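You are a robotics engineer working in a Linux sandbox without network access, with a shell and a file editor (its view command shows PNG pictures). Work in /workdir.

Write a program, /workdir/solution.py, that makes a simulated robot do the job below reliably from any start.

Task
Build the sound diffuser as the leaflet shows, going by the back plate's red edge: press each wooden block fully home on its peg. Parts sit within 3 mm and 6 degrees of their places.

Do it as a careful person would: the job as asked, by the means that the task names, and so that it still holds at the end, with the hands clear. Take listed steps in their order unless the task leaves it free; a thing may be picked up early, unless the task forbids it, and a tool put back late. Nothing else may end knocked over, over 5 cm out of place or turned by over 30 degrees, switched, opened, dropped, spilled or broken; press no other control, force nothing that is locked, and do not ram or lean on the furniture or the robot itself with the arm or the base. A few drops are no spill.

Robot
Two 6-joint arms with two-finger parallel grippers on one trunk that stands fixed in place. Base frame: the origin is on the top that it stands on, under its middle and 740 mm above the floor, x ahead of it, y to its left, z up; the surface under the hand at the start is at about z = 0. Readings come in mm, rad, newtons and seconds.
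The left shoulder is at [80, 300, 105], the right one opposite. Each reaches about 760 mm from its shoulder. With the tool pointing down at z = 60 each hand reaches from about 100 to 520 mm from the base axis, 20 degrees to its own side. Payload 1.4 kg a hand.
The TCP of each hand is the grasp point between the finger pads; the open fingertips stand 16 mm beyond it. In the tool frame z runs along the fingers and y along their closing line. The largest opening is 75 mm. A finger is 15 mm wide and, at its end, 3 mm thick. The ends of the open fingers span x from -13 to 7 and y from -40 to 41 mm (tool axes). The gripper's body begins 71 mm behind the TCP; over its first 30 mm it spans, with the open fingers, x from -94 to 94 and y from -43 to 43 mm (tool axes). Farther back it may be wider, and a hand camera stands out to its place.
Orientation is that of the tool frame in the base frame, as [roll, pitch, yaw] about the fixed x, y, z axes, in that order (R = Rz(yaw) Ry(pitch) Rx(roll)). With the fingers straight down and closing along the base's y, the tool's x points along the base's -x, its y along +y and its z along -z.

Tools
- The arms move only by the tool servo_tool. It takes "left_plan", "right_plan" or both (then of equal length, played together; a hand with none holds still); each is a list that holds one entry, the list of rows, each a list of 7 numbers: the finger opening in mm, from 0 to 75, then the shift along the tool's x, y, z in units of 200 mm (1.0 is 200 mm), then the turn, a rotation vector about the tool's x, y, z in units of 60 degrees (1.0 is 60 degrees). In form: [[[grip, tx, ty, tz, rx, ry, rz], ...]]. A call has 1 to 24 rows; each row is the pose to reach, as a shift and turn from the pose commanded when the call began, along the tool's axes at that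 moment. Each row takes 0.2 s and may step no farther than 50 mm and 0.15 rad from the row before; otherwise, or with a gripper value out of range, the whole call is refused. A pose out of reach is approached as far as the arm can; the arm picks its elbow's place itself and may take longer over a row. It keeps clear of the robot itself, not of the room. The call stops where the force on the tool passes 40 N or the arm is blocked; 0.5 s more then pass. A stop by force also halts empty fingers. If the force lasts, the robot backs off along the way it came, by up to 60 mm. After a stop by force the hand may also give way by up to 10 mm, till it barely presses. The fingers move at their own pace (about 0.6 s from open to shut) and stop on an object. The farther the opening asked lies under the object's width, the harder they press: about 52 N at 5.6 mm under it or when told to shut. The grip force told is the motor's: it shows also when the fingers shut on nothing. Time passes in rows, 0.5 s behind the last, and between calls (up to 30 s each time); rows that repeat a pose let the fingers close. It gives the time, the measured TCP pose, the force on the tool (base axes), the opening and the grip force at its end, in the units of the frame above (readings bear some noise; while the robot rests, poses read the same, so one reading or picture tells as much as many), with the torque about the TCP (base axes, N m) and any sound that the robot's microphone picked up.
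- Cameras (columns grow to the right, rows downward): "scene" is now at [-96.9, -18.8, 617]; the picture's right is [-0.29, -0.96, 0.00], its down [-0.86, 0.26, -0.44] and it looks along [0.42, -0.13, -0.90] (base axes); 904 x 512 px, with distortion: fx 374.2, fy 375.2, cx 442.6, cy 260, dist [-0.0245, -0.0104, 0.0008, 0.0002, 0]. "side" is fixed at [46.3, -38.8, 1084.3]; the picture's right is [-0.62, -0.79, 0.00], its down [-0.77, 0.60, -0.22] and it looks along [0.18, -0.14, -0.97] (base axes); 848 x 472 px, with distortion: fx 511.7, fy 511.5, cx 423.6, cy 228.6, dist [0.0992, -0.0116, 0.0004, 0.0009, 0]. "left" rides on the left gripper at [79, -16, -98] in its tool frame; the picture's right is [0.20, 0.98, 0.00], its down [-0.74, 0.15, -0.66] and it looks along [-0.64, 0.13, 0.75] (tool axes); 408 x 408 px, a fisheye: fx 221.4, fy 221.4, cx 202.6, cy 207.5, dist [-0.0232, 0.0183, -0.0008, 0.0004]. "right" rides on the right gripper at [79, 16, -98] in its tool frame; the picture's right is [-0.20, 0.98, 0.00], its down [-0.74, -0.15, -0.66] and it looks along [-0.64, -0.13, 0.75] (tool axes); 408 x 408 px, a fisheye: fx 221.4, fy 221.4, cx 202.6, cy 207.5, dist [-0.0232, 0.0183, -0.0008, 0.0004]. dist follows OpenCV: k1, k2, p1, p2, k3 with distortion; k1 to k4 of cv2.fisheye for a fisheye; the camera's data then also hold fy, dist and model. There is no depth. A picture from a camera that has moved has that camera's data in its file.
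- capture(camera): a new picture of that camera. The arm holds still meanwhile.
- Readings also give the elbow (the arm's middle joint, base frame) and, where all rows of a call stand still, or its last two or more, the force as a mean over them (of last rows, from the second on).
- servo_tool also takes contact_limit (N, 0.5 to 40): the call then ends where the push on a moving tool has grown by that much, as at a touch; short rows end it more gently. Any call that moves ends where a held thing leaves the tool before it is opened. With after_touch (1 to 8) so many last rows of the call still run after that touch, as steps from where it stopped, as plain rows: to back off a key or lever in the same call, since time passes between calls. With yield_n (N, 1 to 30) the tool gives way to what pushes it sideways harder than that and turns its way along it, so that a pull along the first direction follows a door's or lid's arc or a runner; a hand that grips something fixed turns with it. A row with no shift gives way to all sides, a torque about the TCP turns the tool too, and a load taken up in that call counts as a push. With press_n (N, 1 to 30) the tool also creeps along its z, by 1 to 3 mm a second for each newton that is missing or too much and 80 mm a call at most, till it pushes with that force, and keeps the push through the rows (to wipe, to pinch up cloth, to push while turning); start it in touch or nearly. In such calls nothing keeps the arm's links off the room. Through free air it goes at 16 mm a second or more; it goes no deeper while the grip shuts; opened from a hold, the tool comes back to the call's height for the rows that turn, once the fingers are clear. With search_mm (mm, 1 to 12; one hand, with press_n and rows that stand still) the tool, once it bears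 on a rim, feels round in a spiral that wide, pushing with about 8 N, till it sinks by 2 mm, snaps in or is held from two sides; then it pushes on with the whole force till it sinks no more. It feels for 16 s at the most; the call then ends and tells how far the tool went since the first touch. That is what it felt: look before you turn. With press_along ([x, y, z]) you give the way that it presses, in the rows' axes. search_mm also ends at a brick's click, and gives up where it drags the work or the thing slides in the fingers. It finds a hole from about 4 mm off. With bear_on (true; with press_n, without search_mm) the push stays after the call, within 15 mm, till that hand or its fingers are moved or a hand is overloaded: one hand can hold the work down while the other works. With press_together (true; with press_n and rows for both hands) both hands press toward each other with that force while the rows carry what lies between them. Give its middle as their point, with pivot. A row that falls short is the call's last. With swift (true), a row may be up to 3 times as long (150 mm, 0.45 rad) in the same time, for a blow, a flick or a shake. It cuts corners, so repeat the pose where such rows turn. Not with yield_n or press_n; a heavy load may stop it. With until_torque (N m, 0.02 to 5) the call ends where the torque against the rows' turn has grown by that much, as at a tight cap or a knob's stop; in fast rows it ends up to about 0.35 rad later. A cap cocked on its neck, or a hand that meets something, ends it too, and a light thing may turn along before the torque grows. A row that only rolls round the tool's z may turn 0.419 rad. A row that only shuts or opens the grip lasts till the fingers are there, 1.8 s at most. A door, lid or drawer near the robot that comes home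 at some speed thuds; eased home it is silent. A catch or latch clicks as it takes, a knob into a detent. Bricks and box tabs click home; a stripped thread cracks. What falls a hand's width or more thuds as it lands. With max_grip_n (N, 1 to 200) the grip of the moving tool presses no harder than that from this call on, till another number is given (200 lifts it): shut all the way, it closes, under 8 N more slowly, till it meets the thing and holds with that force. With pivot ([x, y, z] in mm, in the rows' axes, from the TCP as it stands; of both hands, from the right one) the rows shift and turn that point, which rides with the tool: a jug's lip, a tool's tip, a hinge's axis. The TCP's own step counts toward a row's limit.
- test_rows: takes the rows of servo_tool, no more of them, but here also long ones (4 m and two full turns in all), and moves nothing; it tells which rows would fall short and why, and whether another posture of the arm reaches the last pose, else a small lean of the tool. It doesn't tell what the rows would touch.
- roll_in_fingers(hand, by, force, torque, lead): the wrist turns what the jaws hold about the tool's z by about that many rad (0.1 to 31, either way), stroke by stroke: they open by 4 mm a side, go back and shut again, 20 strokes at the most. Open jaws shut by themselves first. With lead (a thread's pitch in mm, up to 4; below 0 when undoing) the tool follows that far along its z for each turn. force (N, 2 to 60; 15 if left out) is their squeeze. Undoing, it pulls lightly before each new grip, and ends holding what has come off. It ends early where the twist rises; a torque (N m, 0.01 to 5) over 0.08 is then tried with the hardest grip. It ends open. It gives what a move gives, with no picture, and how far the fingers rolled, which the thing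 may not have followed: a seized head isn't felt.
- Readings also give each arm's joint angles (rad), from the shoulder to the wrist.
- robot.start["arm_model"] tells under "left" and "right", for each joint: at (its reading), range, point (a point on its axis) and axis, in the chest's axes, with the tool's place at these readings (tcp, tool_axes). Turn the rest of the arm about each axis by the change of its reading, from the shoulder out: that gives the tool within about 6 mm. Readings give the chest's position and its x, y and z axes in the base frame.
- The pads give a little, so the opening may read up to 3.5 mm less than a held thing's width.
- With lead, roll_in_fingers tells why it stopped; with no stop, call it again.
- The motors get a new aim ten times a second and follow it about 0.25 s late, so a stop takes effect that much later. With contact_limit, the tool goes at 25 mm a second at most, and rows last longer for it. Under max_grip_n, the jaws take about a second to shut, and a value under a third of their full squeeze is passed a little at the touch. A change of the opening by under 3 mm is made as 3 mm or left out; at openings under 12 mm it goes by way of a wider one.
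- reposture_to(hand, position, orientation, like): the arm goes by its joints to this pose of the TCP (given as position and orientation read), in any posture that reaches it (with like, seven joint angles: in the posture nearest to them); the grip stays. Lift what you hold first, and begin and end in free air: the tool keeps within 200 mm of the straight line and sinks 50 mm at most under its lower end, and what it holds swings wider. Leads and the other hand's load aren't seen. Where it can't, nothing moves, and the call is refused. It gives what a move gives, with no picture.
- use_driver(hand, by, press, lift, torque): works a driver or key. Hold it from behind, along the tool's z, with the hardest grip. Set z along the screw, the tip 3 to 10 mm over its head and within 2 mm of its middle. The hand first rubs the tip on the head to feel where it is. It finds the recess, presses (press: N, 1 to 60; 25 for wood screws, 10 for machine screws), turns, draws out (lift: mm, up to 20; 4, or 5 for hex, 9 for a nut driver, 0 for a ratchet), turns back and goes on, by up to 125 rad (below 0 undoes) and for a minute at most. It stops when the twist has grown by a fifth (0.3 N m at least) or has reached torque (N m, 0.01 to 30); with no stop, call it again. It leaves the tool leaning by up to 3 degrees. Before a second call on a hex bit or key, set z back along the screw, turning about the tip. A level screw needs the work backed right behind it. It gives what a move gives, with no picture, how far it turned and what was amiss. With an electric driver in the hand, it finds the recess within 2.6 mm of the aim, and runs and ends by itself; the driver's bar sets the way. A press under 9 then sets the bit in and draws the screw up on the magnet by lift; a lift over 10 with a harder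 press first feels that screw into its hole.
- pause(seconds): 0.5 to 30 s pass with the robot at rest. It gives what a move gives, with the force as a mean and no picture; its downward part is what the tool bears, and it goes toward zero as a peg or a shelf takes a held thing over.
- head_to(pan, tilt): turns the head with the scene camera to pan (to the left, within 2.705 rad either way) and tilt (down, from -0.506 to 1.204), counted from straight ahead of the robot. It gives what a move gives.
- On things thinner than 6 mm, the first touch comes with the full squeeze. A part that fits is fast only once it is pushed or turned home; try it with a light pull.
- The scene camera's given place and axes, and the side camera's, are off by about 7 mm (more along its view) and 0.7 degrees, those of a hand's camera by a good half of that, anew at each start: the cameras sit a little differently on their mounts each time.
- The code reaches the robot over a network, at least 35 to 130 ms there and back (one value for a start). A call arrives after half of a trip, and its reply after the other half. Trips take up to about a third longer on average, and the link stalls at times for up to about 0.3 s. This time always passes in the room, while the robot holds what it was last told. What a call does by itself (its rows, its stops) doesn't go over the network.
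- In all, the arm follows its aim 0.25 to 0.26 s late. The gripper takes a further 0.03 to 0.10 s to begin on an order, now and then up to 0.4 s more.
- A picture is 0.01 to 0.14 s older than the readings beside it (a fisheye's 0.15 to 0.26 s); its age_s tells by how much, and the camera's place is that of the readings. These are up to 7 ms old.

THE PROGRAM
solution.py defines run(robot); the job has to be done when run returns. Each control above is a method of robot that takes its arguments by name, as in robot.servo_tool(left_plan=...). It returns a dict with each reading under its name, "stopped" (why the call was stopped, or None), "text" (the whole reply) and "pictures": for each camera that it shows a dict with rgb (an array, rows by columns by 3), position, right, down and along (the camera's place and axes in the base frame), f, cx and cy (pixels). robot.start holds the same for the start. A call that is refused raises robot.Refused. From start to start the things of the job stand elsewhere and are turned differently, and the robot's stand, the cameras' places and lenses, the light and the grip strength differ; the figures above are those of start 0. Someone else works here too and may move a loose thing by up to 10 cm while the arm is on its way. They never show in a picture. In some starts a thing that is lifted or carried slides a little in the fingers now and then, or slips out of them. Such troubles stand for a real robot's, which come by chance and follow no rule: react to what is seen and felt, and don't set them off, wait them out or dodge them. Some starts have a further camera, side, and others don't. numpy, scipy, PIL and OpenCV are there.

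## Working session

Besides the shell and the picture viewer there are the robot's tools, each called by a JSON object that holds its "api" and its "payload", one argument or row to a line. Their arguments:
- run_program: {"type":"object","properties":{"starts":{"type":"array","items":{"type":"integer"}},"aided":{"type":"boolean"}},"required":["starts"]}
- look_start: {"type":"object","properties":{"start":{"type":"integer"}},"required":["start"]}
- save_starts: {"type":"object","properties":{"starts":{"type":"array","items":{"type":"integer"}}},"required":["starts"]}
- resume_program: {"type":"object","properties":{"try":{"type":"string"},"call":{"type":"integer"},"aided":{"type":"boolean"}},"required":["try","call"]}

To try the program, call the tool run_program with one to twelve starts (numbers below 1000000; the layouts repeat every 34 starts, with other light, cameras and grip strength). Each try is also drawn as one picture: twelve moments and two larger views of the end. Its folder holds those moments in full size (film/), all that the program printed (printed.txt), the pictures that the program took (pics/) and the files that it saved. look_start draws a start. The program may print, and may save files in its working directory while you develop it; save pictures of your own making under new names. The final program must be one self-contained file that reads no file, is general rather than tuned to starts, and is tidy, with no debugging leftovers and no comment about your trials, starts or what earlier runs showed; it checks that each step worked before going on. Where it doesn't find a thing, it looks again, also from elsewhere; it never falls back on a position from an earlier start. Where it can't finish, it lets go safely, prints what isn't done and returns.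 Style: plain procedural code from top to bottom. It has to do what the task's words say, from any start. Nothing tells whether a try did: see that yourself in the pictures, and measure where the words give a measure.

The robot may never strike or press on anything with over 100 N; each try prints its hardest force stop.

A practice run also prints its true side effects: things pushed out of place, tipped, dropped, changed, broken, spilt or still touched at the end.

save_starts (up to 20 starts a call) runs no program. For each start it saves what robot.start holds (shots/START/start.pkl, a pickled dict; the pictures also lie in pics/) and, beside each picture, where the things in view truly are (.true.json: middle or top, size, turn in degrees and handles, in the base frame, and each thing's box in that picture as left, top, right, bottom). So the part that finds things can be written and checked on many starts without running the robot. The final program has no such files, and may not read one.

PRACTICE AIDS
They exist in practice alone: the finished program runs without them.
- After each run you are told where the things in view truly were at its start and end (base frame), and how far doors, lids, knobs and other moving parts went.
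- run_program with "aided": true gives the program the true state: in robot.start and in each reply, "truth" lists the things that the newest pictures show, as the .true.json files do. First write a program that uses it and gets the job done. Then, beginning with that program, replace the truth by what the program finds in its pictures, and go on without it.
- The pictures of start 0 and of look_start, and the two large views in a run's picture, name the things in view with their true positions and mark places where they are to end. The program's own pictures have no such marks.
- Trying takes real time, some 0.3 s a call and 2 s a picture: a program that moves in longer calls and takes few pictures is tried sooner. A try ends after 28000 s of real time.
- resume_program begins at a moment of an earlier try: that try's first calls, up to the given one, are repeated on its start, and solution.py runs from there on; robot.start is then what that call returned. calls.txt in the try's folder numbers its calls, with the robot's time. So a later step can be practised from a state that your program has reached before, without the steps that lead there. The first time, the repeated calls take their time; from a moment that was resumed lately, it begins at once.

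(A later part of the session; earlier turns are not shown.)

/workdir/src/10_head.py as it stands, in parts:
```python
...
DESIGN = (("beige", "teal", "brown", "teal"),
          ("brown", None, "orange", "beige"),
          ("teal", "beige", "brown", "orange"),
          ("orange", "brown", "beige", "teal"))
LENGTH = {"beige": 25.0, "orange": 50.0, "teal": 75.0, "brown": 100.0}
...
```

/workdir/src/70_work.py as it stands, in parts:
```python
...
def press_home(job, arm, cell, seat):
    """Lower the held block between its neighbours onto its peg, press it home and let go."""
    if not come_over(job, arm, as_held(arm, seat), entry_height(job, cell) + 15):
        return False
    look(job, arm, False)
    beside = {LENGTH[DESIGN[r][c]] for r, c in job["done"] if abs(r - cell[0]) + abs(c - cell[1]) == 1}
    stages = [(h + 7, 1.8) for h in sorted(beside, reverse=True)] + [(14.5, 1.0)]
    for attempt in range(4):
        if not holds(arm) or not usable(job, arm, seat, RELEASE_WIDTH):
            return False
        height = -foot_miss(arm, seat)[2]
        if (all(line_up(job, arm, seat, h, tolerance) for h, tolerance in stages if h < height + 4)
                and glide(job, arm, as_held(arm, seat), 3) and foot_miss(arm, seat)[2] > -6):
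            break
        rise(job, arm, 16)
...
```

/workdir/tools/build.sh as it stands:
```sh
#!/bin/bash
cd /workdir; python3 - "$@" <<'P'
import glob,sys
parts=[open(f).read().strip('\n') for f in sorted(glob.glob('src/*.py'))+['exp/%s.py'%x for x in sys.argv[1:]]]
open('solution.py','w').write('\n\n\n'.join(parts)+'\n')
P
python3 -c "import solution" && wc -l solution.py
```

```bash
cd /workdir && cat runs/010_start0/trace.txt | cut -c1-220
```

```text
[3 t3 r4]    glide True off [ 2.7 -3.  -1.5 -0.9 -0.6  0. ] push [-0.2  0.8 -0.9  1.9  0.1 -0.2] F [-3.  4. -2.]
[4 t6 r7]  travel r True [  83. -565.  200.] off [-0.5  0.2  0.7 -0.1  0.2  0.3]
[5 t7 r8]    glide True off [ 2.5  0.4  1.7  0.  -1.2  0.1] push [-0.   1.2 -0.8  1.5 -0.  -0. ] F [-7.  0. -3.]
[6 t9 r10]  travel l True [310. 390. 200.] off [-0.2  1.7  1.6  0.5  0.2  0.4]
[7 t9 r13]  found 12 in 1 least 0.39
[9 t17 r20]  travel l True [ 234. -267.  187.] off [-7.3  0.7  0.3  0.  -0.1 -0.7]
[10 t17 r21]  look l miss [14.9 -3.5 -5.   0.9  1.4  1.7] sd [0.4 0.5 0.5 0.1 0.1 0.1] sup 0.82/1 
[10 t17 r23]  found 14 in 2 least 0.15
[11 t26 r29]  travel l True [314. 388. 200.] off [ 0.3  0.6  3.1  0.4 -0.5  0.4]
[12 t31 r33]  travel r True [ 320. -404.  194.] off [ 1.6  0.7  1.  -0.  -0.1  0.1]
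[13 t31 r34]  look r miss [14.1 -7.  -1.9  0.4 -1.   1.2] sd [1.2 0.6 0.6 0.1 0.2 0.1] sup 0.75/1 
[13 t31 r37]  found 14 in 3 least 0.45
[14 t39 r43]  travel r True [376. -31. 210.] off [-3.4  0.  -4.1 -0.6  0.7 -0. ]
[15 t39 r44]  look r miss [-0.6  0.8 -0.9 -0.1 -1.1 -0.1] sd [0.9 0.6 0.4 0.1 0.2 0.1] sup 0.90/1 
[15 t39 r47]  found 14 in 4 least 0.62
[16 t46 r53]  travel r True [ 263. -424.  190.] off [-0.3 -0.3  0.1 -0.4  0.1 -0. ]
[17 t46 r54]  look r miss [-2.7  4.7 -1.2  0.6 -0.5 -0.2] sd [0.9 1.2 0.6 0.2 0.2 0.2] sup 0.89/1 
[17 t46 r58]  found 15 in 5 least 0.62
[17 t46 r58]  survey 5
[17 t46 r58] PLAN (0, 0) beige [ 413. -331.   25.] z [-0. -0.  1.] sock 1.5 right cost 0.7 lean 10 -> (0, 0) lean 10
[18 t53 r63]  travel r True [ 412. -331.   94.] off [ 0.5  1.6 -0.4  0.1 -0.3  0. ]
[20 t53 r65]  look r miss [ 2.   0.5  0.  -0.5 -0.1 -0.3] sd [0.5 0.4 0.4 0.1 0.2 0.1] sup 0.91/1 
[21 t55 r66]    glide True off [ 0.9  0.8  1.3  0.2 -0.6  0.1] push [-0.4  1.1  0.4 -0.4  0.8  0.4] F [-0.  0.  3.]
[22 t55 r67]  look r miss [ 0.3  1.3 -0.4  0.2 -0.1  0. ] sd [0.3 0.3 0.3 0.1 0.2 0.1] sup 0.89/1 
[23 t56 r69]    glide True off [-0.4  0.6 -1.1  0.   0.  -0.1] push [-0.4  1.1  0.3 -0.4 -0.7  0.3] F [0. 1. 2.]
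[25 t59 r75]    glide True off [ 5.9 -0.8 -3.4 -0.  -0.7 -0.1] push [-0.3 -1.2 -0.7  1.8 -0.6  0.2] F [ 2. -0. -2.]
[26 t59 r77]   mount [-0.5  0.2 -0. ] [ 0.7 -2.6  0.8 -0.1 -0.4  0.1]
[26 t59 r77]  pick_up True
[27 t63 r84]  travel r True [377. -95. 102.] off [-0.4  0.9 -1.2 -0.1  0.5  0.2]
[29 t63 r86]  look r miss [ 0.1 -2.  -1.4 -1.  -0.   0. ] sd [0.3 0.3 0.3 0.1 0.1 0. ] sup 0.82/1 held [ 1.2  0.2 13.1] 0.88
[30 t65 r89]    glide True off [-1.3 -1.8 -2.3 -0.8  0.8 -0.2] push [ 0.1 -1.2  1.2 -1.2 -0.6  0.2] F [4. 3. 2.]
[31 t65 r90]  look r miss [ 1.  -0.2  1.7  0.4 -0.5  0.1] sd [0.2 0.2 0.2 0.1 0.1 0. ] sup 0.79/1 held [ 1.   0.  13.1] 0.84
[33 t66 r94]  look r miss [-0.2 -0.3 -0.1  0.1  0.2  0.1] sd [0.2 0.2 0.2 0.1 0.1 0. ] sup 0.78/1 held [ 1.2 -0.  13.2] 0.88
[35 t68 r97]  look r miss [-0.2 -0.   0.5  0.1  0.1  0.1] sd [0.2 0.2 0.2 0.1 0.1 0. ] sup 0.79/1 held [ 1.  -0.2 13.6] 0.88
[37 t69 r101]  look r miss [-0.3  0.2  0.1  0.   0.1  0. ] sd [0.2 0.2 0.2 0.1 0.1 0. ] sup 0.78/1 held [ 0.9 -0.1 13.4] 0.88
[39 t70 r105]  look r miss [-0.3 -0.4  0.2 -0.   0.   0.2] sd [0.2 0.2 0.2 0.1 0.1 0. ] sup 0.78/1 held [ 1.  -0.1 13.3] 0.86
[41 t71 r108]  look r miss [ 0.4  0.  -0.1  0.  -0.1 -0.1] sd [0.2 0.2 0.2 0.1 0.1 0. ] sup 0.78/1 held [ 0.7 -0.2 13. ] 0.86
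[42 t73 r110]   line_up 14.5 True [-1.5 -1.  -1.2 -0.4  1.1  0.1]
[43 t75 r115]    glide True off [-0.6  0.1  1.5  0.5 -0.   0.2] push [-0.4  1.2  0.6 -0.5  0.4 -0.3] F [1. 1. 4.]
[43 t76 r121]    ! servo_tool ['play', 'bear_down', 'press_home', 'carry_out', 'build'] None snap
[45 t77 r127]  bear_down True
[47 t80 r130]    glide True off [ 0.5 -0.7 -2.3 -0.1  0.4 -0. ] push [-0.3 -1.4 -1.   0.6  0.3  0. ] F [-0.  0. -2.]
[47 t80 r130]  press_home True
[47 t80 r131] PLAN (1, 3) beige [443.  25.  25.] z [ 0. -0.  1.] sock 1.9 right cost 0.4 lean 20 -> (1, 3) lean 20
[48 t83 r133]  travel r True [441.  24.  93.] off [-0.2 -1.2  0.9 -0.1  0.1 -0.5]
[50 t83 r135]  look r miss [ 0.  -1.6 -1.6 -0.4  0.2  0.1] sd [0.6 0.7 0.5 0.2 0.2 0.4] sup 0.85/1 
[51 t84 r136]    glide True off [-1.2 -1.1 -5.5 -0.6  0.6  0.1] push [ 0.2 -1.7  0.5 -0.8  0.6 -0.6] F [7. 6. 2.]
[52 t84 r137]  look r miss [ 0.1 -0.7 -0.9 -0.3  0.3  0.1] sd [0.5 0.5 0.4 0.2 0.2 0.3] sup 0.83/1 
[53 t86 r138]    glide True off [-1.6 -0.7 -3.6 -0.4  0.3  0.2] push [ 0.2 -1.7  0.3 -0.7  0.6 -0.5] F [6. 5. 1.]
[54 t87 r139]    glide True off [ 0.4 -1.  -2.6 -0.2  0.1  0.1] push [-0.4 -1.8 -1.1 -0.5  0.5  0.6] F [-1. -0. -3.]
[56 t90 r144]    glide True off [ 6.3  4.6  5.3  1.7 -1.9 -0.1] push [-0.3  1.8 -1.6  2.8  0.4  0.5] F [-7. -5. -3.]
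[57 t90 r145]   mount [-0.1 -0.4 -0.5] [ 0.7 -2.7  0.7 -0.1 -0.5  0.1]
[57 t90 r145]  pick_up True
[59 t93 r149]  travel r True [ 330. -230.  103.] off [ 3.1  1.4  5.9  0.6 -1.4  0. ]
[61 t93 r151]  look r miss [ 0.8  1.6  0.7  0.8 -0.6 -0.1] sd [0.2 0.2 0.2 0.1 0.1 0. ] sup 0.91/1 held [ 3.6 -0.2 13.1] 0.90
[62 t95 r154]    glide True off [-0.5 -1.6 -2.2 -0.2  0.5 -0.1] push [-0.2  0.6  0.7 -0.9  0.6 -0.4] F [-0.  1.  2.]
[63 t95 r156]  look r miss [ 0.3 -0.2 -0.4 -0.   0.1 -0. ] sd [0.1 0.1 0.1 0.1 0.1 0. ] sup 0.86/1 held [ 3.9 -0.2 13.2] 0.82
[65 t97 r159]  look r miss [ 0.3 -0.1  0.1 -0.  -0.1  0. ] sd [0.1 0.1 0.1 0.1 0.1 0. ] sup 0.86/1 held [ 3.9 -0.2 13.2] 0.81
[65 t97 r159]   line_up 14.5 True [-0.3  0.3  3.7 -0.4 -1.   0.4]
[66 t99 r164]    glide True off [-1.4  0.4  4.3  0.1 -0.3  0.5] push [ 0.2 -0.4  0.9 -1.6 -0.9 -0.4] F [ 2. -0.  1.]
[66 t100 r171]    ! servo_tool ['play', 'bear_down', 'press_home', 'carry_out', 'build'] None snap
[68 t101 r175]  bear_down True
[70 t104 r180]    glide True off [ 0.4 -0.  -0.6 -0.1 -0.4  0.1] push [ 0.  -0.7 -1.3  1.  -0.5 -0.3] F [-0.  0. -3.]
[70 t104 r180]  press_home True
[70 t104 r180] PLAN (2, 1) beige [ 284. -330.   25.] z [0. 0. 1.] sock 5.0 right cost 0.5 lean 20 -> (2, 1) lean 20
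[71 t108 r183]  travel r True [ 284. -327.   93.] off [-2.8 -0.3  0.1 -0.1  0.5 -0.2]
[73 t108 r185]  look r miss [ 1.3 -0.7  0.8  0.8 -0.9  0.3] sd [0.3 0.2 0.2 0.1 0.1 0.1] sup 0.86/1 
[74 t110 r186]    glide True off [ 2.8 -0.5 -1.   0.4 -0.4 -0.1] push [ 0.4  0.5  0.8 -0.6 -1.1  0.3] F [ 0. -1.  2.]
[75 t110 r187]  look r miss [-0.2  0.4  0.   0.1  0.1 -0. ] sd [0.2 0.1 0.1 0.1 0.1 0.1] sup 0.86/1 
[76 t112 r189]    glide True off [ 0.3  0.5 -0.5  0.1 -0.2  0. ] push [ 0.4  0.8  0.6 -0.6 -1.  -0.5] F [ 0. -0.  3.]
[78 t114 r195]    glide True off [ 7.8  0.4  2.1 -0.1 -2.   0.2] push [ 0.2 -0.4 -1.   2.1 -1.  -0.2] F [ 0. -2. -3.]
[79 t114 r197]   mount [-0.4  0.5 -0.5] [ 0.2 -2.6  1.5 -0.  -0.3 -0. ]
[79 t114 r197]  pick_up True
[80 t118 r204]  travel r True [ 285. -140.  101.] off [-0.1  0.6 -0.8 -0.   0.1  0. ]
[82 t118 r206]  look r miss [-0.9 -0.5 -0.8 -1.   0.1 -0.4] sd [0.2 0.2 0.2 0.1 0.1 0. ] sup 0.88/1 held [ 2.8  0.5 11.6] 0.82
[83 t120 r209]    glide True off [ 0.3 -0.6 -0.5 -0.5  0.1  0.4] push [ 0.4  0.4  0.9 -0.9 -0.8  0.6] F [ 0. -1.  2.]
[84 t120 r210]  look r miss [ 0.2 -1.  -0.3 -0.   0.  -0.1] sd [0.1 0.1 0.1 0.  0.1 0. ] sup 0.83/1 held [ 2.6  0.3 10.4] 0.90
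[86 t122 r214]  look r miss [ 0.8  0.9 -0.1  0.1 -0.4 -0.1] sd [0.1 0.2 0.1 0.1 0.1 0. ] sup 0.85/1 held [ 2.5  0.1 11.9] 0.86
[88 t123 r217]  look r miss [-1.2 -0.3  0.3 -0.1  0.4  0.1] sd [0.1 0.2 0.1 0.1 0.1 0. ] sup 0.84/1 held [ 2.6  0.3 12. ] 0.83
[90 t124 r220]  look r miss [-0.2 -0.5  0.4 -0.1  0.2  0. ] sd [0.1 0.1 0.1 0.  0.1 0. ] sup 0.84/1 held [ 2.6  0.3 12. ] 0.82
[92 t125 r223]  look r miss [ 0.6  0.5 -0.3  0.1 -0.1 -0.1] sd [0.1 0.1 0.1 0.  0.1 0. ] sup 0.84/1 held [ 2.6  0.1 10.8] 0.93
[94 t127 r226]  look r miss [ 0.6  0.7 -0.2  0.2 -0.3 -0. ] sd [0.1 0.2 0.1 0.1 0.1 0. ] sup 0.84/1 held [ 2.6  0.3 12.3] 0.83
[95 t128 r229]   line_up 14.5 True [ 0.7  0.3  0.3 -0.3 -0.3  0.1]
[96 t130 r235]    glide True off [-0.6  1.5  2.1  0.2 -0.2 -0.2] push [ 0.1  0.9  1.  -1.1 -1.   0. ] F [-0.  1.  5.]
[96 t131 r240]    ! servo_tool ['play', 'bear_down', 'press_home', 'carry_out', 'build'] None snap
[98 t133 r244]  bear_down True
[100 t136 r249]    glide True off [ 1.1 -0.8  0.2 -0.1 -0.2  0.1] push [ 0.2 -0.8 -1.1  0.8 -0.8  0.1] F [ 0.  0. -3.]
[100 t136 r249]  press_home True
[100 t136 r249] PLAN (3, 2) beige [ 185. -334.   24.] z [0. 0. 1.] sock 3.6 right cost 1.3 lean 10 -> (3, 2) lean 10
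[101 t140 r254]  travel r True [ 186. -333.   93.] off [-1.1  0.2  0.2  0.1 -0.1 -0.2]
[102 t140 r254]  avoid False
[102 t140 r254]  pick_up True
[102 t140 r254] PLAN (3, 2) beige [ 185. -334.   24.] z [0. 0. 1.] sock 3.6 right cost 1.4 lean 0 -> (3, 2) lean 0
[103 t141 r255]  travel r True [ 186. -334.  113.] off [-0.4 -0.2  1.  -0.1 -0.4  0.1]
[104 t141 r256]  avoid False
[104 t141 r256]  pick_up True
[104 t141 r256] PLAN (3, 2) beige [ 185. -334.   24.] z [0. 0. 1.] sock 3.6 right cost 1.6 lean 20 -> (3, 2) lean 20
[106 t150 r264]  travel r True [ 186. -332.   82.] off [-1.   0.7 -0.8  0.   0.1  0.2]
[107 t150 r265]  avoid False
[107 t150 r265]  pick_up True
[107 t150 r265] PLAN (3, 2) beige [ 185. -334.   24.] z [0. 0. 1.] sock 3.6 right cost 2.0 lean 20 -> (array([ 365., -342.,   24.]), array([0., 0., 1.])) lean 20
[109 t158 r272]  travel r True [ 186. -332.   92.] off [ 0.5 -0.5 -0.9 -0.2  0.4 -0.1]
[111 t158 r272]  look r miss [-0.1 -0.2  0.3 -0.3 -0.2 -0.3] sd [0.6 0.9 0.4 0.2 0.2 0.1] sup 0.78/1 
[111 t158 r272]  avoid False
[111 t158 r272]  pick_up False
[113 t159 r274]    glide True off [ 4.7  1.8 -2.3  0.5 -1.1  0.1] push [ 0.3 -0.5 -1.1  1.9 -1.  -0.5] F [ 0. -1. -1.]
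[113 t159 r274]  let_go None
[114 t160 r275]    glide True off [-2.1 -1.3  1.3 -0.3  0.7  0.1] push [ 0.4 -0.5 -1.   0.9 -0.9 -0.3] F [-0.  0. -3.]
[116 t166 r280]  travel r True [  89. -565.  200.] off [-1.4  0.1  1.9 -0.3  0.4 -0.3]
[117 t166 r283]  found 12 in 2 least 0.63
[119 t176 r289]  travel l True [278. 129. 202.] off [-0.5  0.8  2.2 -0.5 -0.1 -0. ]
[120 t176 r290]  look l miss [ 5.3 -0.7  3.  -0.8 -0.2  0.1] sd [1.2 0.6 0.5 0.1 0.2 0.1] sup 0.84/1 
[120 t176 r293]  found 12 in 3 least 0.67
[122 t185 r299]  travel l True [317. 389. 200.] off [ 1.5  2.3 -1.9  0.6  0.4 -0.2]
[123 t190 r303]  travel r True [ 362. -396.  165.] off [-0.7  0.   0.5 -0.2  0.1  0.2]
[124 t190 r304]  look r miss [ 0.9  3.2  0.1  1.1 -0.2  0.3] sd [0.5 0.3 0.4 0.1 0.1 0.1] sup 0.82/1 
[124 t190 r307]  found 12 in 4 least 0.67
[125 t197 r312]  travel r True [ 194. -453.  180.] off [-0.9 -1.3 -1.2 -0.2  0.5 -0.2]
[126 t197 r313]  look r miss [ 0.5  0.1 -1.9  0.5 -0.4  0.2] sd [0.5 0.9 0.5 0.1 0.1 0.1] sup 0.88/1 
[126 t197 r316]  found 12 in 5 least 1.02
[126 t197 r316]  survey 5
[126 t197 r317] PLAN (3, 2) beige [ 247. -334.   25.] z [-0. -0.  1.] sock 2.0 right cost 0.3 lean 10 -> (3, 2) lean 10
[127 t204 r322]  travel r True [ 247. -336.  144.] off [-0.8  0.1 -0.2  0.2  0.4  0.1]
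[129 t204 r323]  look r miss [ 0.3 -1.5  2.  -0.9 -0.3  0.4] sd [0.5 0.4 0.3 0.1 0.1 0.1] sup 0.87/1 
[130 t207 r325]    glide True off [ 0.1  1.8 -1.1 -0.1  0.   0.3] push [ 0.   0.4  0.7 -0.7  0.8  0.1] F [ 1. -0.  1.]
[131 t207 r326]  look r miss [-0.1 -0.1 -0.1  0.  -0.  -0.2] sd [0.5 0.4 0.3 0.1 0.1 0.1] sup 0.81/1 
[132 t208 r327]    glide True off [-0.4 -0.3 -0.4 -0.  -0.3 -0.1] push [-0.2  0.7  0.5 -0.6 -0.7 -0.4] F [-0.  1.  3.]
[134 t211 r334]    glide True off [ 5.9 -0.2 -1.  -0.2 -1.2  0.3] push [-0.3 -0.6 -1.2  1.9 -0.5 -0.2] F [-1. -1. -3.]
[135 t211 r335]   mount [-0.1  0.4 -0. ] [ 0.3 -2.7  2.  -0.1 -0.2 -0.1]
[135 t211 r335]  pick_up True
[136 t215 r341]  travel r True [ 240. -185.  117.] off [-3.2 -3.1 -0.  -0.7  0.7 -0. ]
[138 t215 r342]  look r miss [ 0.  -0.   0.1 -0.5  0.3  0.1] sd [0.2 0.4 0.3 0.1 0.1 0.1] sup 0.91/1 held [-0.  -0.1 12.8] 0.84
[139 t217 r345]    glide True off [-0.6  0.6  0.3 -0.3 -0.2 -0.1] push [-0.6  0.6  0.7 -0.8  1.1 -0.8] F [-1.  2.  2.]
[140 t217 r346]  look r miss [ 0.4 -0.4  0.3  0.1  0.1 -0. ] sd [0.1 0.3 0.2 0.1 0.1 0. ] sup 0.87/1 held [ 0.2  0.1 12.9] 0.94
[140 t217 r346]   line_up 14.5 True [ 0.2 -0.4 -0.5 -0.9 -1.3  0. ]
[141 t219 r351]    glide True off [-1.3  0.6  1.5 -0.   0.7  0.3] push [ 0.2  0.3  1.2 -1.5 -1.   0.5] F [1. 0. 5.]
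[141 t221 r356]    ! servo_tool ['play', 'bear_down', 'press_home', 'carry_out', 'build'] None snap
[143 t222 r359]  bear_down True
[145 t225 r364]    glide True off [ 1.3 -0.3 -1.3 -0.6 -0.4 -0.2] push [ 0.1 -0.6 -1.2  0.9 -0.5  0.2] F [ 1. -2. -2.]
[145 t225 r364]  press_home True
[145 t225 r364] PLAN (1, 2) orange [ 379. -439.   37.] z [ 0. -0.  1.] sock 2.9 right cost 0.3 lean 20 -> (1, 2) lean 20
[146 t228 r366]  travel r True [ 376. -441.  115.] off [ 1.8 -4.1  4.  -0.4 -1.2 -0.2]
[148 t228 r367]  look r miss [ 2.2  2.7  1.   0.5 -0.4  0.1] sd [0.6 0.5 0.3 0.1 0.1 0.1] sup 0.81/1 
[149 t230 r368]    glide True off [-0.4 -0.1 -0.3 -0.3  0.   0.3] push [ 0.1  0.8  0.8 -0.9 -0.7 -0.3] F [0. 0. 2.]
[150 t230 r369]  look r miss [ 0.  -0.5 -0.2 -0.   0.1 -0.1] sd [0.5 0.5 0.3 0.1 0.1 0.1] sup 0.82/1 
[151 t232 r370]    glide True off [ 0.7 -0.5  0.7 -0.4 -0.3  0.1] push [ 0.2  0.9  0.7 -0.6  1.1  0.4] F [ 1. -1.  3.]
[153 t234 r376]    glide True off [ 6.3 -1.3 -6.1 -0.  -0.7  0.1] push [ 0.1  0.2 -1.7  2.6  0.7  0.2] F [-1.  1. -3.]
[154 t234 r376]   mount [-0.1  0.6 -0.1] [ 0.1 -2.8  2.3 -0.  -0.2 -0.1]
[154 t234 r376]  pick_up True
[155 t238 r381]  travel r True [ 333. -186.  139.] off [-5.9 -2.2 -3.3 -0.2  2.  -0.2]
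[157 t238 r382]  look r miss [-0.4 -2.2  1.  -0.8 -0.2  0.1] sd [0.2 0.2 0.2 0.1 0.1 0. ] sup 0.83/1 held [ 6.6 -0.1 21.9] 0.81
[158 t240 r384]    glide True off [ 0.1  1.1  1.  -0.2 -0.1  0.6] push [ 0.3 -1.1  0.9 -1.  -0.6  0.7] F [4. 0. 2.]
[159 t240 r384]  look r miss [ 0.  -0.8 -0.1 -0.1 -0.1 -0. ] sd [0.2 0.1 0.1 0.1 0.1 0. ] sup 0.85/1 held [ 6.6 -0.  21.8] 0.80
[159 t240 r384]   line_up 32.0 True [-0.5 -0.  -1.2  0.1 -0.2 -0.7]
[160 t241 r386]    glide True off [-0.2  0.4 -1.3 -0.1 -0.2 -0.1] push [ 0.3 -1.1  0.7 -0.7 -0.6  0.6] F [5. 1. 2.]
[161 t241 r387]  look r miss [ 0.  -0.6 -0.1  0.  -0.  -0. ] sd [0.1 0.1 0.1 0.1 0.  0. ] sup 0.86/1 held [ 7.  -0.  21.5] 0.66
[161 t241 r387]   line_up 14.5 True [-0.3  0.6  1.2  0.3  0.1  0.9]
[162 t243 r391]    glide True off [-0.9 -0.2  0.9 -0.5  0.2 -0.1] push [-0.4  0.8  1.1 -1.2  1.1 -0.6] F [-1.  0.  4.]
[162 t245 r395]    ! servo_tool ['play', 'bear_down', 'press_home', 'carry_out', 'build'] None snap
[164 t246 r398]  bear_down True
[166 t250 r404]    glide True off [ 0.3  0.7  0.2  0.3 -0.4  0.1] push [-0.  -0.7 -1.4  1.   0.6 -0.1] F [-0. -1. -3.]
[166 t250 r404]  press_home True
[166 t250 r404] END [(0, 0), (1, 2), (1, 3), (2, 1), (3, 2)]
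```

```bash
cd /workdir && tools/build.sh spy trace
```

```text
1754 solution.py
```

{"api": "run_program", "payload": {
  "starts": [0],
  "aided": true
}}

```text
start 0: the program ran to its end; ended at 738 s after 585 calls; force stops 0; side effects: none; picture: runs/011_start0/film.png
truly, at the start (base frame, mm): orange diffuser block middle [363.0, -438.0, 37.0], turned -61.0 degrees; brown diffuser block middle [269.0, 8.0, 62.0], turned -87.0 degrees; beige diffuser block middle [269.0, -329.0, 25.0], turned -88.0 degrees; teal diffuser block middle [192.0, -1.0, 33.0], turned -88.0 degrees; teal diffuser block middle [258.0, 75.0, 33.0], turned -94.0 degrees; beige diffuser block middle [171.0, -331.0, 25.0], turned -20.0 degrees; brown diffuser block middle [270.0, -407.0, 62.0], turned -94.0 degrees; orange diffuser block middle [175.0, 73.0, 37.0], turned -107.0 degrees; brown diffuser block middle [290.0, -474.0, 33.0], turned 62.0 degrees; orange diffuser block middle [193.0, -487.0, 37.0], turned -89.0 degrees; beige diffuser block middle [428.0, 27.0, 25.0], turned 36.0 degrees; beige diffuser block middle [398.0, -329.0, 25.0], turned 166.0 degrees; teal diffuser block middle [385.0, 120.0, 33.0], turned -123.0 degrees; brown diffuser block middle [195.0, 169.0, 62.0], turned -88.0 degrees; teal diffuser block middle [193.0, -409.0, 50.0], turned -91.0 degrees; orange t-shirt middle [306.0, -685.0, 36.0], its own corners (two of the hem, then the upper outer ends) [[310.0, -764.0, 5.0], [302.0, -692.0, 5.0], [404.0, -636.0, 5.0], [229.0, -740.0, 5.0]], the middle of its top edge [329.0, -601.0, 9.0], 20% lying open
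truly, at the end (base frame, mm): orange diffuser block middle [318.0, -183.0, 55.0], turned 90.0 degrees; brown diffuser block middle [363.0, -183.0, 80.0], turned -179.0 degrees; beige diffuser block middle [318.0, -228.0, 43.0], turned 1.0 degrees; teal diffuser block middle [273.0, -93.0, 68.0], turned -89.0 degrees; teal diffuser block middle [228.0, -228.0, 68.0], turned 90.0 degrees; beige diffuser block middle [228.0, -183.0, 43.0], turned 1.0 degrees; brown diffuser block middle [318.0, -93.0, 80.0], turned -90.0 degrees; orange diffuser block middle [228.0, -93.0, 55.0], turned -90.0 degrees; brown diffuser block middle [228.0, -138.0, 80.0], turned 91.0 degrees; orange diffuser block middle [273.0, -228.0, 55.0], turned 1.0 degrees; beige diffuser block middle [273.0, -138.0, 43.0], turned 0.0 degrees; beige diffuser block middle [363.0, -93.0, 43.0], turned -179.0 degrees; teal diffuser block middle [363.0, -228.0, 68.0], turned 0.0 degrees; brown diffuser block middle [273.0, -183.0, 80.0], turned -179.0 degrees; teal diffuser block middle [363.0, -138.0, 68.0], turned -90.0 degrees; orange t-shirt middle [306.0, -685.0, 36.0], its own corners (two of the hem, then the upper outer ends) [[310.0, -764.0, 5.0], [302.0, -692.0, 5.0], [404.0, -636.0, 5.0], [229.0, -740.0, 5.0]], the middle of its top edge [329.0, -601.0, 9.0], 20% lying open
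```

```bash
cd /workdir && grep -v "glide\| look \|mount\| travel " runs/011_start0/trace.txt | cut -c1-200 | sed -n '30,200p'; cat runs/011_start0/printed.txt
```

```text
[97 t139 r194] PLAN (3, 2) beige [ 187. -334.   24.] z [0. 0. 1.] sock 4.3 right cost 2.0 lean 21 -> (array([ 367., -342.,   24.]), array([0., 0., 1.])) lean 20
[106 t147 r205]  pick_up True
[114 t155 r220]  put_down True
[114 t155 r220] PLAN (3, 2) beige [ 365. -342.   24.] z [0. 0. 1.] sock 10.3 right cost 0.3 lean 10 -> (3, 2) lean 10
[123 t165 r231]  pick_up True
[132 t174 r244]   line_up 14.5 True [-0.4  0.3  0.7  0.4 -0.1  0.2]
[133 t178 r254]    ! servo_tool ['play', 'bear_down', 'press_home', 'carry_out', 'build'] None snap
[135 t179 r257]  bear_down True
[137 t182 r262]  press_home True
[137 t182 r262] PLAN (1, 2) orange [ 380. -441.   38.] z [-0.  0.  1.] sock 9.2 right cost 0.3 lean 20 -> (1, 2) lean 20
[140 t185 r266]  avoid False
[140 t185 r266]  pick_up False
[142 t187 r267]  let_go None
[145 t192 r273]  found 8 in 2 least 0.63
[147 t198 r281]  found 9 in 3 least 0.65
[150 t209 r292]  found 11 in 4 least 0.55
[152 t215 r299]  found 11 in 5 least 0.81
[152 t215 r299]  survey 5
[152 t215 r299] PLAN (1, 2) orange [ 413. -400.   38.] z [0. 0. 1.] sock 2.2 right cost 0.3 lean 20 -> (1, 2) lean 20
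[161 t227 r313]  pick_up True
[169 t237 r329]   line_up 32.0 True [-0.9  1.1  2.9  0.1 -0.7  0.3]
[177 t242 r338]   line_up 14.5 True [ 0.7  0.6  1.   0.2 -0.4 -0.1]
[178 t246 r346]    ! servo_tool ['play', 'bear_down', 'press_home', 'carry_out', 'build'] None snap
[180 t247 r349]  bear_down True
[182 t250 r352]  press_home True
[182 t250 r352] PLAN (2, 3) orange [ 210. -489.   38.] z [-0. -0.  1.] sock 1.2 right cost 0.2 lean 20 -> (2, 3) lean 20
[192 t264 r366]  pick_up True
[197 t271 r377]   line_up 32.0 True [ 0.5  0.5  1.1 -0.3 -0.2 -0.5]
[201 t274 r382]   line_up 14.5 True [-0.4  0.5  1.8  0.1 -0.4  0.4]
[202 t277 r392]    ! servo_tool ['play', 'bear_down', 'press_home', 'carry_out', 'build'] None snap
[204 t278 r395]  bear_down True
[206 t281 r397]  press_home True
[206 t281 r397] PLAN (3, 0) orange [192.  71.  37.] z [-0. -0.  1.] sock 2.3 right cost 0.2 lean 20 -> (3, 0) lean 20
[216 t293 r410]  pick_up True
[222 t301 r420]   line_up 14.5 True [-0.4 -0.   0.8  0.1 -0.  -0.1]
[223 t305 r427]    ! servo_tool ['play', 'bear_down', 'press_home', 'carry_out', 'build'] None snap
[225 t306 r430]  bear_down True
[227 t309 r434]  press_home True
[227 t309 r434] PLAN (0, 1) teal [ 209. -412.   50.] z [0. 0. 1.] sock 4.8 right cost 0.5 lean 20 -> (0, 1) lean 20
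[236 t319 r445]  pick_up True
[241 t326 r457]   line_up 32.0 False [  3.5   3.8 -16.3   1.7  -1.8  -0.4]
[246 t330 r463]   line_up 32.0 True [ 0.5 -0.3 -0.2 -0.6 -0.   0.1]
[252 t334 r470]   line_up 14.5 True [ 0.5  0.3  0.8 -0.1  0.2  0.2]
[253 t337 r477]    ! servo_tool ['play', 'bear_down', 'press_home', 'carry_out', 'build'] None snap
[255 t339 r480]  bear_down True
[257 t342 r483]  press_home True
[257 t342 r483] PLAN (0, 3) teal [403. 116.  33.] z [-0.5 -0.9  0. ] sock 1.6 left cost 1.7 lean 39 -> (array([367.,  18.,  50.]), array([0., 0., 1.])) lean 50
[267 t356 r496]  pick_up True
[277 t369 r519]  put_down True
[277 t369 r519] PLAN (0, 3) teal [367.  19.  50.] z [0. 0. 1.] sock 7.5 right cost 0.4 lean 20 -> (0, 3) lean 20
[288 t385 r536]  pick_up True
[297 t394 r551]   line_up 32.0 True [ 0.5 -0.9  2.5 -0.1 -0.4  0.4]
[299 t396 r554]   line_up 14.5 True [ 0.2 -0.5 -0.9  0.   0.4  0. ]
[300 t399 r562]    ! servo_tool ['play', 'bear_down', 'press_home', 'carry_out', 'build'] None snap
[302 t400 r565]  bear_down True
[304 t404 r570]  press_home True
[304 t404 r570] PLAN (2, 0) teal [209.  -3.  33.] z [ 0.1 -1.   0. ] sock 1.7 right cost 2.4 lean 30 -> (array([ 217., -472.,   50.]), array([0., 0., 1.])) lean 60
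[313 t416 r583]  pick_up True
[322 t432 r606]  put_down True
[322 t432 r606] PLAN (2, 0) teal [ 217. -472.   50.] z [0. 0. 1.] sock 7.7 right cost 0.3 lean 20 -> (2, 0) lean 20
[332 t444 r617]  pick_up True
[338 t452 r628]   line_up 57.0 True [ 0.4  0.   0.6  0.2 -0.2  0.7]
[340 t454 r631]   line_up 32.0 True [ 0.2 -0.7 -0.2 -0.3  1.4 -0. ]
[346 t458 r637]   line_up 14.5 True [ 0.4 -0.6  1.9 -0.2 -0.1 -0.3]
[347 t461 r644]    ! servo_tool ['play', 'bear_down', 'press_home', 'carry_out', 'build'] None snap
[349 t462 r646]  bear_down True
[351 t466 r650]  press_home True
[351 t466 r650] PLAN (3, 3) teal [276.  73.  33.] z [ 0. -1.  0.] sock 0.2 left cost 2.5 lean 20 -> (array([407., 148.,  33.]), array([-0., -1.,  0.])) lean 20
[354 t475 r657]  inspect_ends None
[354 t475 r657] PLAN (3, 3) teal [275.  74.  33.] z [ 0. -1.  0.] sock 2.4 left cost 2.5 lean 20 -> (array([407., 158.,  33.]), array([-0., -1.,  0.])) lean 20
[363 t486 r670]  pick_up True
[373 t496 r689]  put_down True
[373 t496 r689] PLAN (3, 3) teal [408. 162.  33.] z [-0. -1.  0.] sock 13.7 right cost 1.4 lean 40 -> (array([ 407., -482.,   50.]), array([0., 0., 1.])) lean 50
[386 t516 r709]  pick_up True
[395 t528 r726]  put_down True
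[395 t528 r726] PLAN (3, 3) teal [ 406. -481.   50.] z [0. 0. 1.] sock 19.7 right cost 0.2 lean 20 -> (3, 3) lean 20
[405 t540 r739]  pick_up True
[410 t545 r747]   line_up 57.0 True [ 0.8  0.8 -1.   0.2  0.7  1.6]
[412 t547 r749]   line_up 32.0 True [-0.6 -0.3 -0.1 -0.   0.8 -0.9]
[414 t548 r751]   line_up 14.5 True [ 0.4  0.9  3.   0.1 -0.9  0.1]
[415 t552 r759]    ! servo_tool ['play', 'bear_down', 'press_home', 'carry_out', 'build'] None snap
[417 t553 r762]  bear_down True
[419 t556 r765]  press_home True
[419 t556 r765] PLAN (0, 2) brown [286.   6.  63.] z [0. 0. 1.] sock 9.8 right cost 0.8 lean 30 -> (0, 2) lean 30
[428 t566 r775]  pick_up True
[435 t574 r786]   line_up 82.0 True [ 0.  -1.5  0.6  0.5  1.1  0.5]
[437 t576 r788]   line_up 57.0 True [ 0.6  1.6  1.3 -0.  -1.1 -0.6]
[450 t586 r803]   line_up 14.5 True [ 0.9 -0.2 -0.  -0.  -0.1 -0. ]
[460 t593 r817]   line_up 14.5 True [ 0.6 -0.2  2.   0.2 -0.3 -0.3]
[461 t598 r824]    ! servo_tool ['play', 'bear_down', 'press_home', 'carry_out', 'build'] None snap
[463 t599 r828]  bear_down True
[465 t602 r830]  press_home True
[465 t602 r831] PLAN (1, 0) brown [ 286. -410.   62.] z [0. 0. 1.] sock 10.1 right cost 0.5 lean 30 -> (1, 0) lean 30
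[474 t611 r842]  pick_up True
[481 t618 r853]   line_up 82.0 True [-0.  -0.2 -0.3 -0.1  0.2 -0.3]
[485 t622 r859]   line_up 32.0 True [-0.5 -0.9  2.1 -0.4  0.7 -0.1]
[487 t623 r861]   line_up 14.5 True [-0.5 -0.1 -1.6 -0.3  0.1  0. ]
[488 t627 r867]    ! servo_tool ['play', 'bear_down', 'press_home', 'carry_out', 'build'] None snap
[490 t628 r869]  bear_down True
[492 t632 r873]  press_home True
[492 t632 r873] PLAN (2, 2) brown [213. 168.  62.] z [0. 0. 1.] sock 3.6 right cost 0.3 lean 30 -> (2, 2) lean 30
[501 t642 r885]  pick_up True
[509 t651 r900]   line_up 57.0 True [ 0.8  0.6  0.4 -0.3 -0.1 -0.1]
[511 t653 r903]   line_up 32.0 True [-1.5  0.9 -1.4  0.1 -0.1  0.4]
[524 t662 r924]   line_up 14.5 True [-1.3 -1.  -1.6  0.4 -0.9  0.3]
[525 t666 r931]    ! servo_tool ['play', 'bear_down', 'press_home', 'carry_out', 'build'] None snap
[527 t667 r934]  bear_down True
[529 t671 r937]  press_home True
[529 t671 r937] PLAN (3, 1) brown [ 307. -476.   33.] z [ 0.5  0.8 -0. ] sock 3.3 right cost 1.9 lean 40 -> (array([ 337., -452.,   62.]), array([0., 0., 1.])) lean 50
[538 t682 r950]  pick_up True
[547 t695 r968]  put_down True
[547 t695 r968] PLAN (3, 1) brown [ 337. -451.   62.] z [0. 0. 1.] sock 9.3 right cost 0.7 lean 40 -> (3, 1) lean 40
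[557 t707 r982]  pick_up True
[564 t715 r994]   line_up 57.0 True [-0.2 -0.5 -1.1  0.1  1.9 -0. ]
[566 t716 r996]   line_up 32.0 True [-0.5  0.3  0.2  0.2 -1.7  0.6]
[579 t726 r1013]   line_up 14.5 True [-0.7  0.2  1.2 -0.3  0.5 -0.2]
[580 t729 r1019]    ! servo_tool ['play', 'bear_down', 'press_home', 'carry_out', 'build'] None snap
[582 t730 r1022]  bear_down True
[584 t734 r1026]  press_home True
[585 t738 r1029] END [(0, 0), (0, 1), (0, 2), (0, 3), (1, 0), (1, 2), (1, 3), (2, 0), (2, 1), (2, 2), (2, 3), (3, 0), (3, 1), (3, 2), (3, 3)]
```

View /workdir/runs/011_start0/film.png

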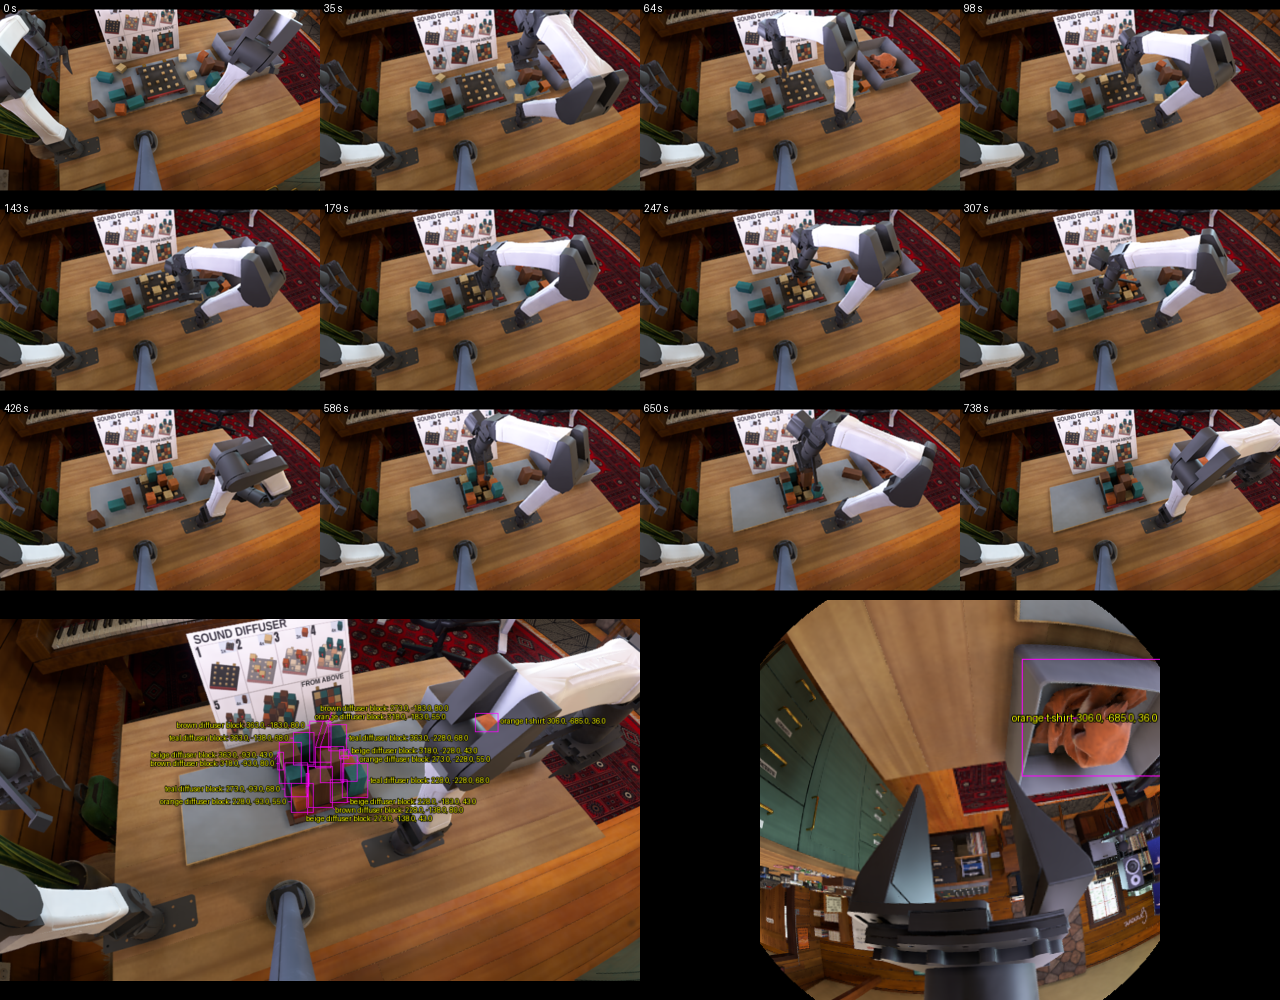

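```bash
cd /workdir && awk -F'[][ ]' '($2>=227 && $2<=253) || ($2>=428 && $2<=461) || ($2>=137&&$2<=140)' runs/011_start0/trace.txt | cut -c1-180
```

```text
[137 t182 r262]    glide True off [ 0.3 -1.9  1.3  0.1 -0.  -0.3] push [-0.1 -0.8 -0.8  0.3  0.3 -0.4] F [-2.  0. -2.]
[137 t182 r262]  press_home True
[137 t182 r262] PLAN (1, 2) orange [ 380. -441.   38.] z [-0.  0.  1.] sock 9.2 right cost 0.3 lean 20 -> (1, 2) lean 20
[138 t185 r265]  travel r True [ 377. -442.  115.] off [-0.3 -5.1 -0.1 -0.7 -0.3 -1.1]
[140 t185 r266]  look r miss [ 0.3  0.9  1.2  0.6 -0.4 -0. ] sd [0.7 0.6 0.4 0.1 0.1 0.1] sup 0.66/1 
[140 t185 r266]  avoid False
[140 t185 r266]  pick_up False
[227 t309 r434]    glide True off [-0.3 -1.2  0.1  0.4 -0.  -0.4] push [-0.2 -0.5 -1.4  1.   0.6  0.2] F [-0. -1. -3.]
[227 t309 r434]  press_home True
[227 t309 r434] PLAN (0, 1) teal [ 209. -412.   50.] z [0. 0. 1.] sock 4.8 right cost 0.5 lean 20 -> (0, 1) lean 20
[228 t314 r437]  travel r True [ 207. -411.  140.] off [ 0.5  0.4 -1.1 -0.1  0.   0.1]
[230 t314 r438]  look r miss [ 1.3  1.3 -1.2  0.8 -1.2 -0.2] sd [0.4 0.5 0.3 0.1 0.1 0.1] sup 0.87/1 
[231 t315 r439]    glide True off [ 0.5 -0.8  0.5 -0.5 -0.4  0.2] push [ 0.4 -0.4  0.8 -0.8 -0.8 -0.4] F [ 2. -1.  3.]
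[232 t315 r439]  look r miss [-0.2  0.5  0.1  0.1  0.  -0.1] sd [0.3 0.5 0.3 0.1 0.1 0.1] sup 0.87/1 
[233 t317 r441]    glide True off [-0.2 -0.4  0.3 -0.6  0.1 -0.1] push [-0.5 -0.2  0.7 -0.7 -0.5  0.1] F [ 2. -2.  2.]
[235 t319 r445]    glide True off [ 2.8 -3.3 -1.  -0.9 -1.1 -0.3] push [-0.2  1.  -1.8  2.3 -0.6  0. ] F [-1.  2. -4.]
[236 t319 r445]   mount [0.2 1.5 1.2] [ 0.9 -3.1  1.6 -0.1  0.2 -0.4]
[236 t319 r445]  pick_up True
[237 t324 r452]  travel r True [ 376. -139.  188.] off [-1.4  2.5  0.3 -0.2  0.   0.5]
[239 t324 r453]  look r miss [ 0.9 -2.2  0.  -0.8 -0.4  0.1] sd [0.3 0.4 0.2 0.1 0.1 0.1] sup 0.85/1 held [ 9.2  0.9 33.8] 0.95
[240 t326 r456]    glide True off [-0.3 -2.7 15.6  0.4 -1.6  0.6] push [-0.3  1.2  2.  -1.9  1.   1.1] F [ 2.  1. 12.]
[241 t326 r457]  look r miss [-0.1  0.7  0.1  0.   0.1  0.1] sd [0.2 0.3 0.2 0.1 0.1 0.1] sup 0.84/1 held [12.1  0.  31.8] 0.91
[241 t326 r457]   line_up 32.0 False [  3.5   3.8 -16.3   1.7  -1.8  -0.4]
[242 t327 r459]    glide True off [ 3.1  4.2 -4.8  0.7  0.2 -0.4] push [-0.2  0.6 -1.5  1.7  0.4  0.6] F [-3. -1. -4.]
[243 t328 r461]    glide True off [ -0.7   2.2 -10.9  -0.8   1.9   0.4] push [-0.5 -1.5  0.9 -1.1  0.2 -0.4] F [4. 4. 1.]
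[244 t328 r461]  look r miss [-0.1 -0.4 -0.4 -0.2 -0.  -0.1] sd [0.2 0.2 0.2 0.1 0.1 0.1] sup 0.82/1 held [12.4  0.2 31.4] 0.88
[246 t330 r463]  look r miss [ 0.2  0.6 -0.1 -0.  -0.1  0. ] sd [0.2 0.2 0.2 0.1 0.1 0.1] sup 0.82/1 held [12.4  0.2 31.5] 0.94
[246 t330 r463]   line_up 32.0 True [ 0.5 -0.3 -0.2 -0.6 -0.   0.1]
[247 t331 r465]    glide True off [-1.1 -0.7 -0.3 -0.2 -0.3 -0.2] push [ 0.3  0.9  0.1 -0.7 -0.8  0.3] F [2. 0. 2.]
[248 t331 r466]  look r miss [-0.  -0.4  0.1 -0.   0.1  0. ] sd [0.2 0.2 0.2 0.1 0.1 0.1] sup 0.78/1 held [12.5  0.3 31.4] 0.90
[250 t332 r468]  look r miss [ 0.6  0.1 -0.3 -0.  -0.1 -0.1] sd [0.2 0.2 0.1 0.1 0.1 0. ] sup 0.80/1 held [12.4  0.2 31.5] 0.90
[252 t334 r470]  look r miss [-0.2 -0.   0.2  0.1  0.1  0.1] sd [0.2 0.2 0.1 0.1 0.1 0. ] sup 0.80/1 held [12.5  0.2 31.5] 0.91
[252 t334 r470]   line_up 14.5 True [ 0.5  0.3  0.8 -0.1  0.2  0.2]
[253 t336 r474]    glide True off [-0.3 -0.1  1.1  0.3  0.1  0.2] push [-0.2  1.1  0.5 -0.9  0.4 -0.2] F [-1.  1.  2.]
[253 t337 r477]    ! servo_tool ['play', 'bear_down', 'press_home', 'carry_out', 'build'] None snap
[428 t566 r775]   mount [0.  0.5 0.3] [ 1.  -3.2  1.9 -0.1  0.3 -0.4]
[428 t566 r775]  pick_up True
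[429 t571 r781]  travel r True [ 374. -184.  237.] off [-1.8 -0.9 -2.9 -0.5  0.6 -0.1]
[431 t571 r782]  look r miss [-0.7  1.4  2.4  0.7 -0.3  0.2] sd [0.4 0.5 0.3 0.1 0.1 0.1] sup 0.85/1 held [18.9  0.9 43.2] 0.73
[432 t573 r784]    glide True off [-1.5 -0.3 -2.  -0.1  0.7 -0.2] push [ 0.3 -1.1  0.5 -1.3 -0.9  0.4] F [4. 1. 2.]
[433 t573 r784]  look r miss [ 0.1 -0.3 -0.5 -0.2  0.2  0.1] sd [0.3 0.3 0.2 0.1 0.1 0.1] sup 0.84/1 held [18.3  0.3 43.2] 0.86
[435 t574 r786]  look r miss [ 0.4  1.  -0.1  0.2 -0.1 -0.2] sd [0.2 0.3 0.2 0.1 0.1 0.1] sup 0.83/1 held [18.8  0.5 41.9] 0.75
[435 t574 r786]   line_up 82.0 True [ 0.  -1.5  0.6  0.5  1.1  0.5]
[436 t576 r788]    glide True off [-0.6 -0.1 -0.4 -0.   0.3 -0. ] push [-0.4 -1.1  0.6 -1.3  0.7 -0.5] F [4. 2. 3.]
[437 t576 r788]  look r miss [-0.2 -0.7  0.1 -0.1  0.1  0.1] sd [0.2 0.3 0.2 0.1 0.1 0.1] sup 0.86/1 held [18.3  0.2 43.2] 0.80
[437 t576 r788]   line_up 57.0 True [ 0.6  1.6  1.3 -0.  -1.1 -0.6]
[438 t578 r791]    glide True off [-0.8 -1.   0.2  0.1  0.5  0.2] push [ 0.5 -1.2  0.8 -1.7 -1.3  0.7] F [4. 1. 2.]
[439 t578 r792]  look r miss [ 0.1 -0.4 -0.2 -0.1 -0.1 -0. ] sd [0.1 0.2 0.1 0.1 0.1 0. ] sup 0.87/1 held [20.9  0.8 40.5] 0.67
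[441 t579 r794]  look r miss [ 0.2  0.2 -0.2  0.2 -0.1 -0.2] sd [0.1 0.2 0.1 0.  0.1 0. ] sup 0.87/1 held [19.5  0.4 41.9] 0.73
[443 t580 r796]  look r miss [-0.1 -0.9 -0.  -0.   0.1  0.3] sd [0.1 0.2 0.1 0.1 0.1 0. ] sup 0.85/1 held [18.9  0.2 42.5] 0.72
[445 t582 r798]  look r miss [-0.3 -0.   0.2  0.   0.  -0. ] sd [0.1 0.2 0.1 0.  0.1 0. ] sup 0.87/1 held [19.6  0.5 41.7] 0.68
[447 t583 r800]  look r miss [ 0.3  0.3 -0.2  0.  -0.1 -0.1] sd [0.1 0.2 0.1 0.  0.1 0. ] sup 0.86/1 held [19.6  0.3 41.9] 0.73
[449 t584 r802]  look r miss [-0.1 -0.4  0.1 -0.1  0.1  0. ] sd [0.1 0.1 0.1 0.  0.  0. ] sup 0.86/1 held [19.6  0.3 41.9] 0.69
[450 t586 r803]   line_up 14.5 True [ 0.9 -0.2 -0.  -0.  -0.1 -0. ]
[451 t588 r807]    glide True off [ 0.9  0.3  8.3 -0.2 -0.9  0.3] push [ 0.1  1.2  1.8 -2.2 -0.4 -0.3] F [ 0. -0. 10.]
[452 t588 r808]    glide True off [ 3.6  1.2 -5.8 -0.   0.1 -0. ] push [ 0.2  0.3 -1.7  1.6 -0.5 -0.3] F [-2. -2. -4.]
[453 t590 r810]    glide True off [-0.5 -2.3 -0.1 -0.1 -0.3 -0.2] push [-0.3 -0.6  0.7  1.9  0.7  0.4] F [3. 2. 3.]
[454 t590 r811]  look r miss [-0.8 -0.1  0.2  0.   0.1  0.1] sd [0.1 0.2 0.1 0.1 0.1 0. ] sup 0.85/1 held [20.8 -0.1 41.1] 0.69
[456 t591 r814]  look r miss [ 0.2  0.2 -0.2 -0.  -0.1 -0. ] sd [0.1 0.1 0.1 0.  0.1 0. ] sup 0.86/1 held [22.   0.1 39.8] 0.65
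[458 t592 r815]  look r miss [ 0.6  0.2 -0.1  0.  -0.2 -0.2] sd [0.1 0.1 0.1 0.  0.1 0. ] sup 0.86/1 held [21.4  0.2 40.4] 0.66
[460 t593 r817]  look r miss [-0.2 -0.2  0.3  0.   0.1  0.2] sd [0.1 0.1 0.1 0.  0.  0. ] sup 0.87/1 held [21.3  0.1 40.6] 0.66
[460 t593 r817]   line_up 14.5 True [ 0.6 -0.2  2.   0.2 -0.3 -0.3]
[461 t595 r820]    glide True off [-2.6  0.5  1.8 -0.2  0.2 -0. ] push [ 0.3 -0.9  1.  -2.3 -0.9  0.5] F [3. 1. 3.]
[461 t598 r824]    ! servo_tool ['play', 'bear_down', 'press_home', 'carry_out', 'build'] None snap
```

```bash
cd /workdir && python3 - <<'P'
import re
p='src/70_work.py'; s=open(p).read()
s=s.replace("""    beside = {LENGTH[DESIGN[r][c]] for r, c in job["done"] if abs(r - cell[0]) + abs(c - cell[1]) == 1}
""","""    beside = {LENGTH[DESIGN[r][c]] for r, c in job["done"] if max(abs(r - cell[0]), abs(c - cell[1])) == 1}
""")
open(p,'w').write(s)
P
tools/build.sh spy trace
```

```text
1754 solution.py
```

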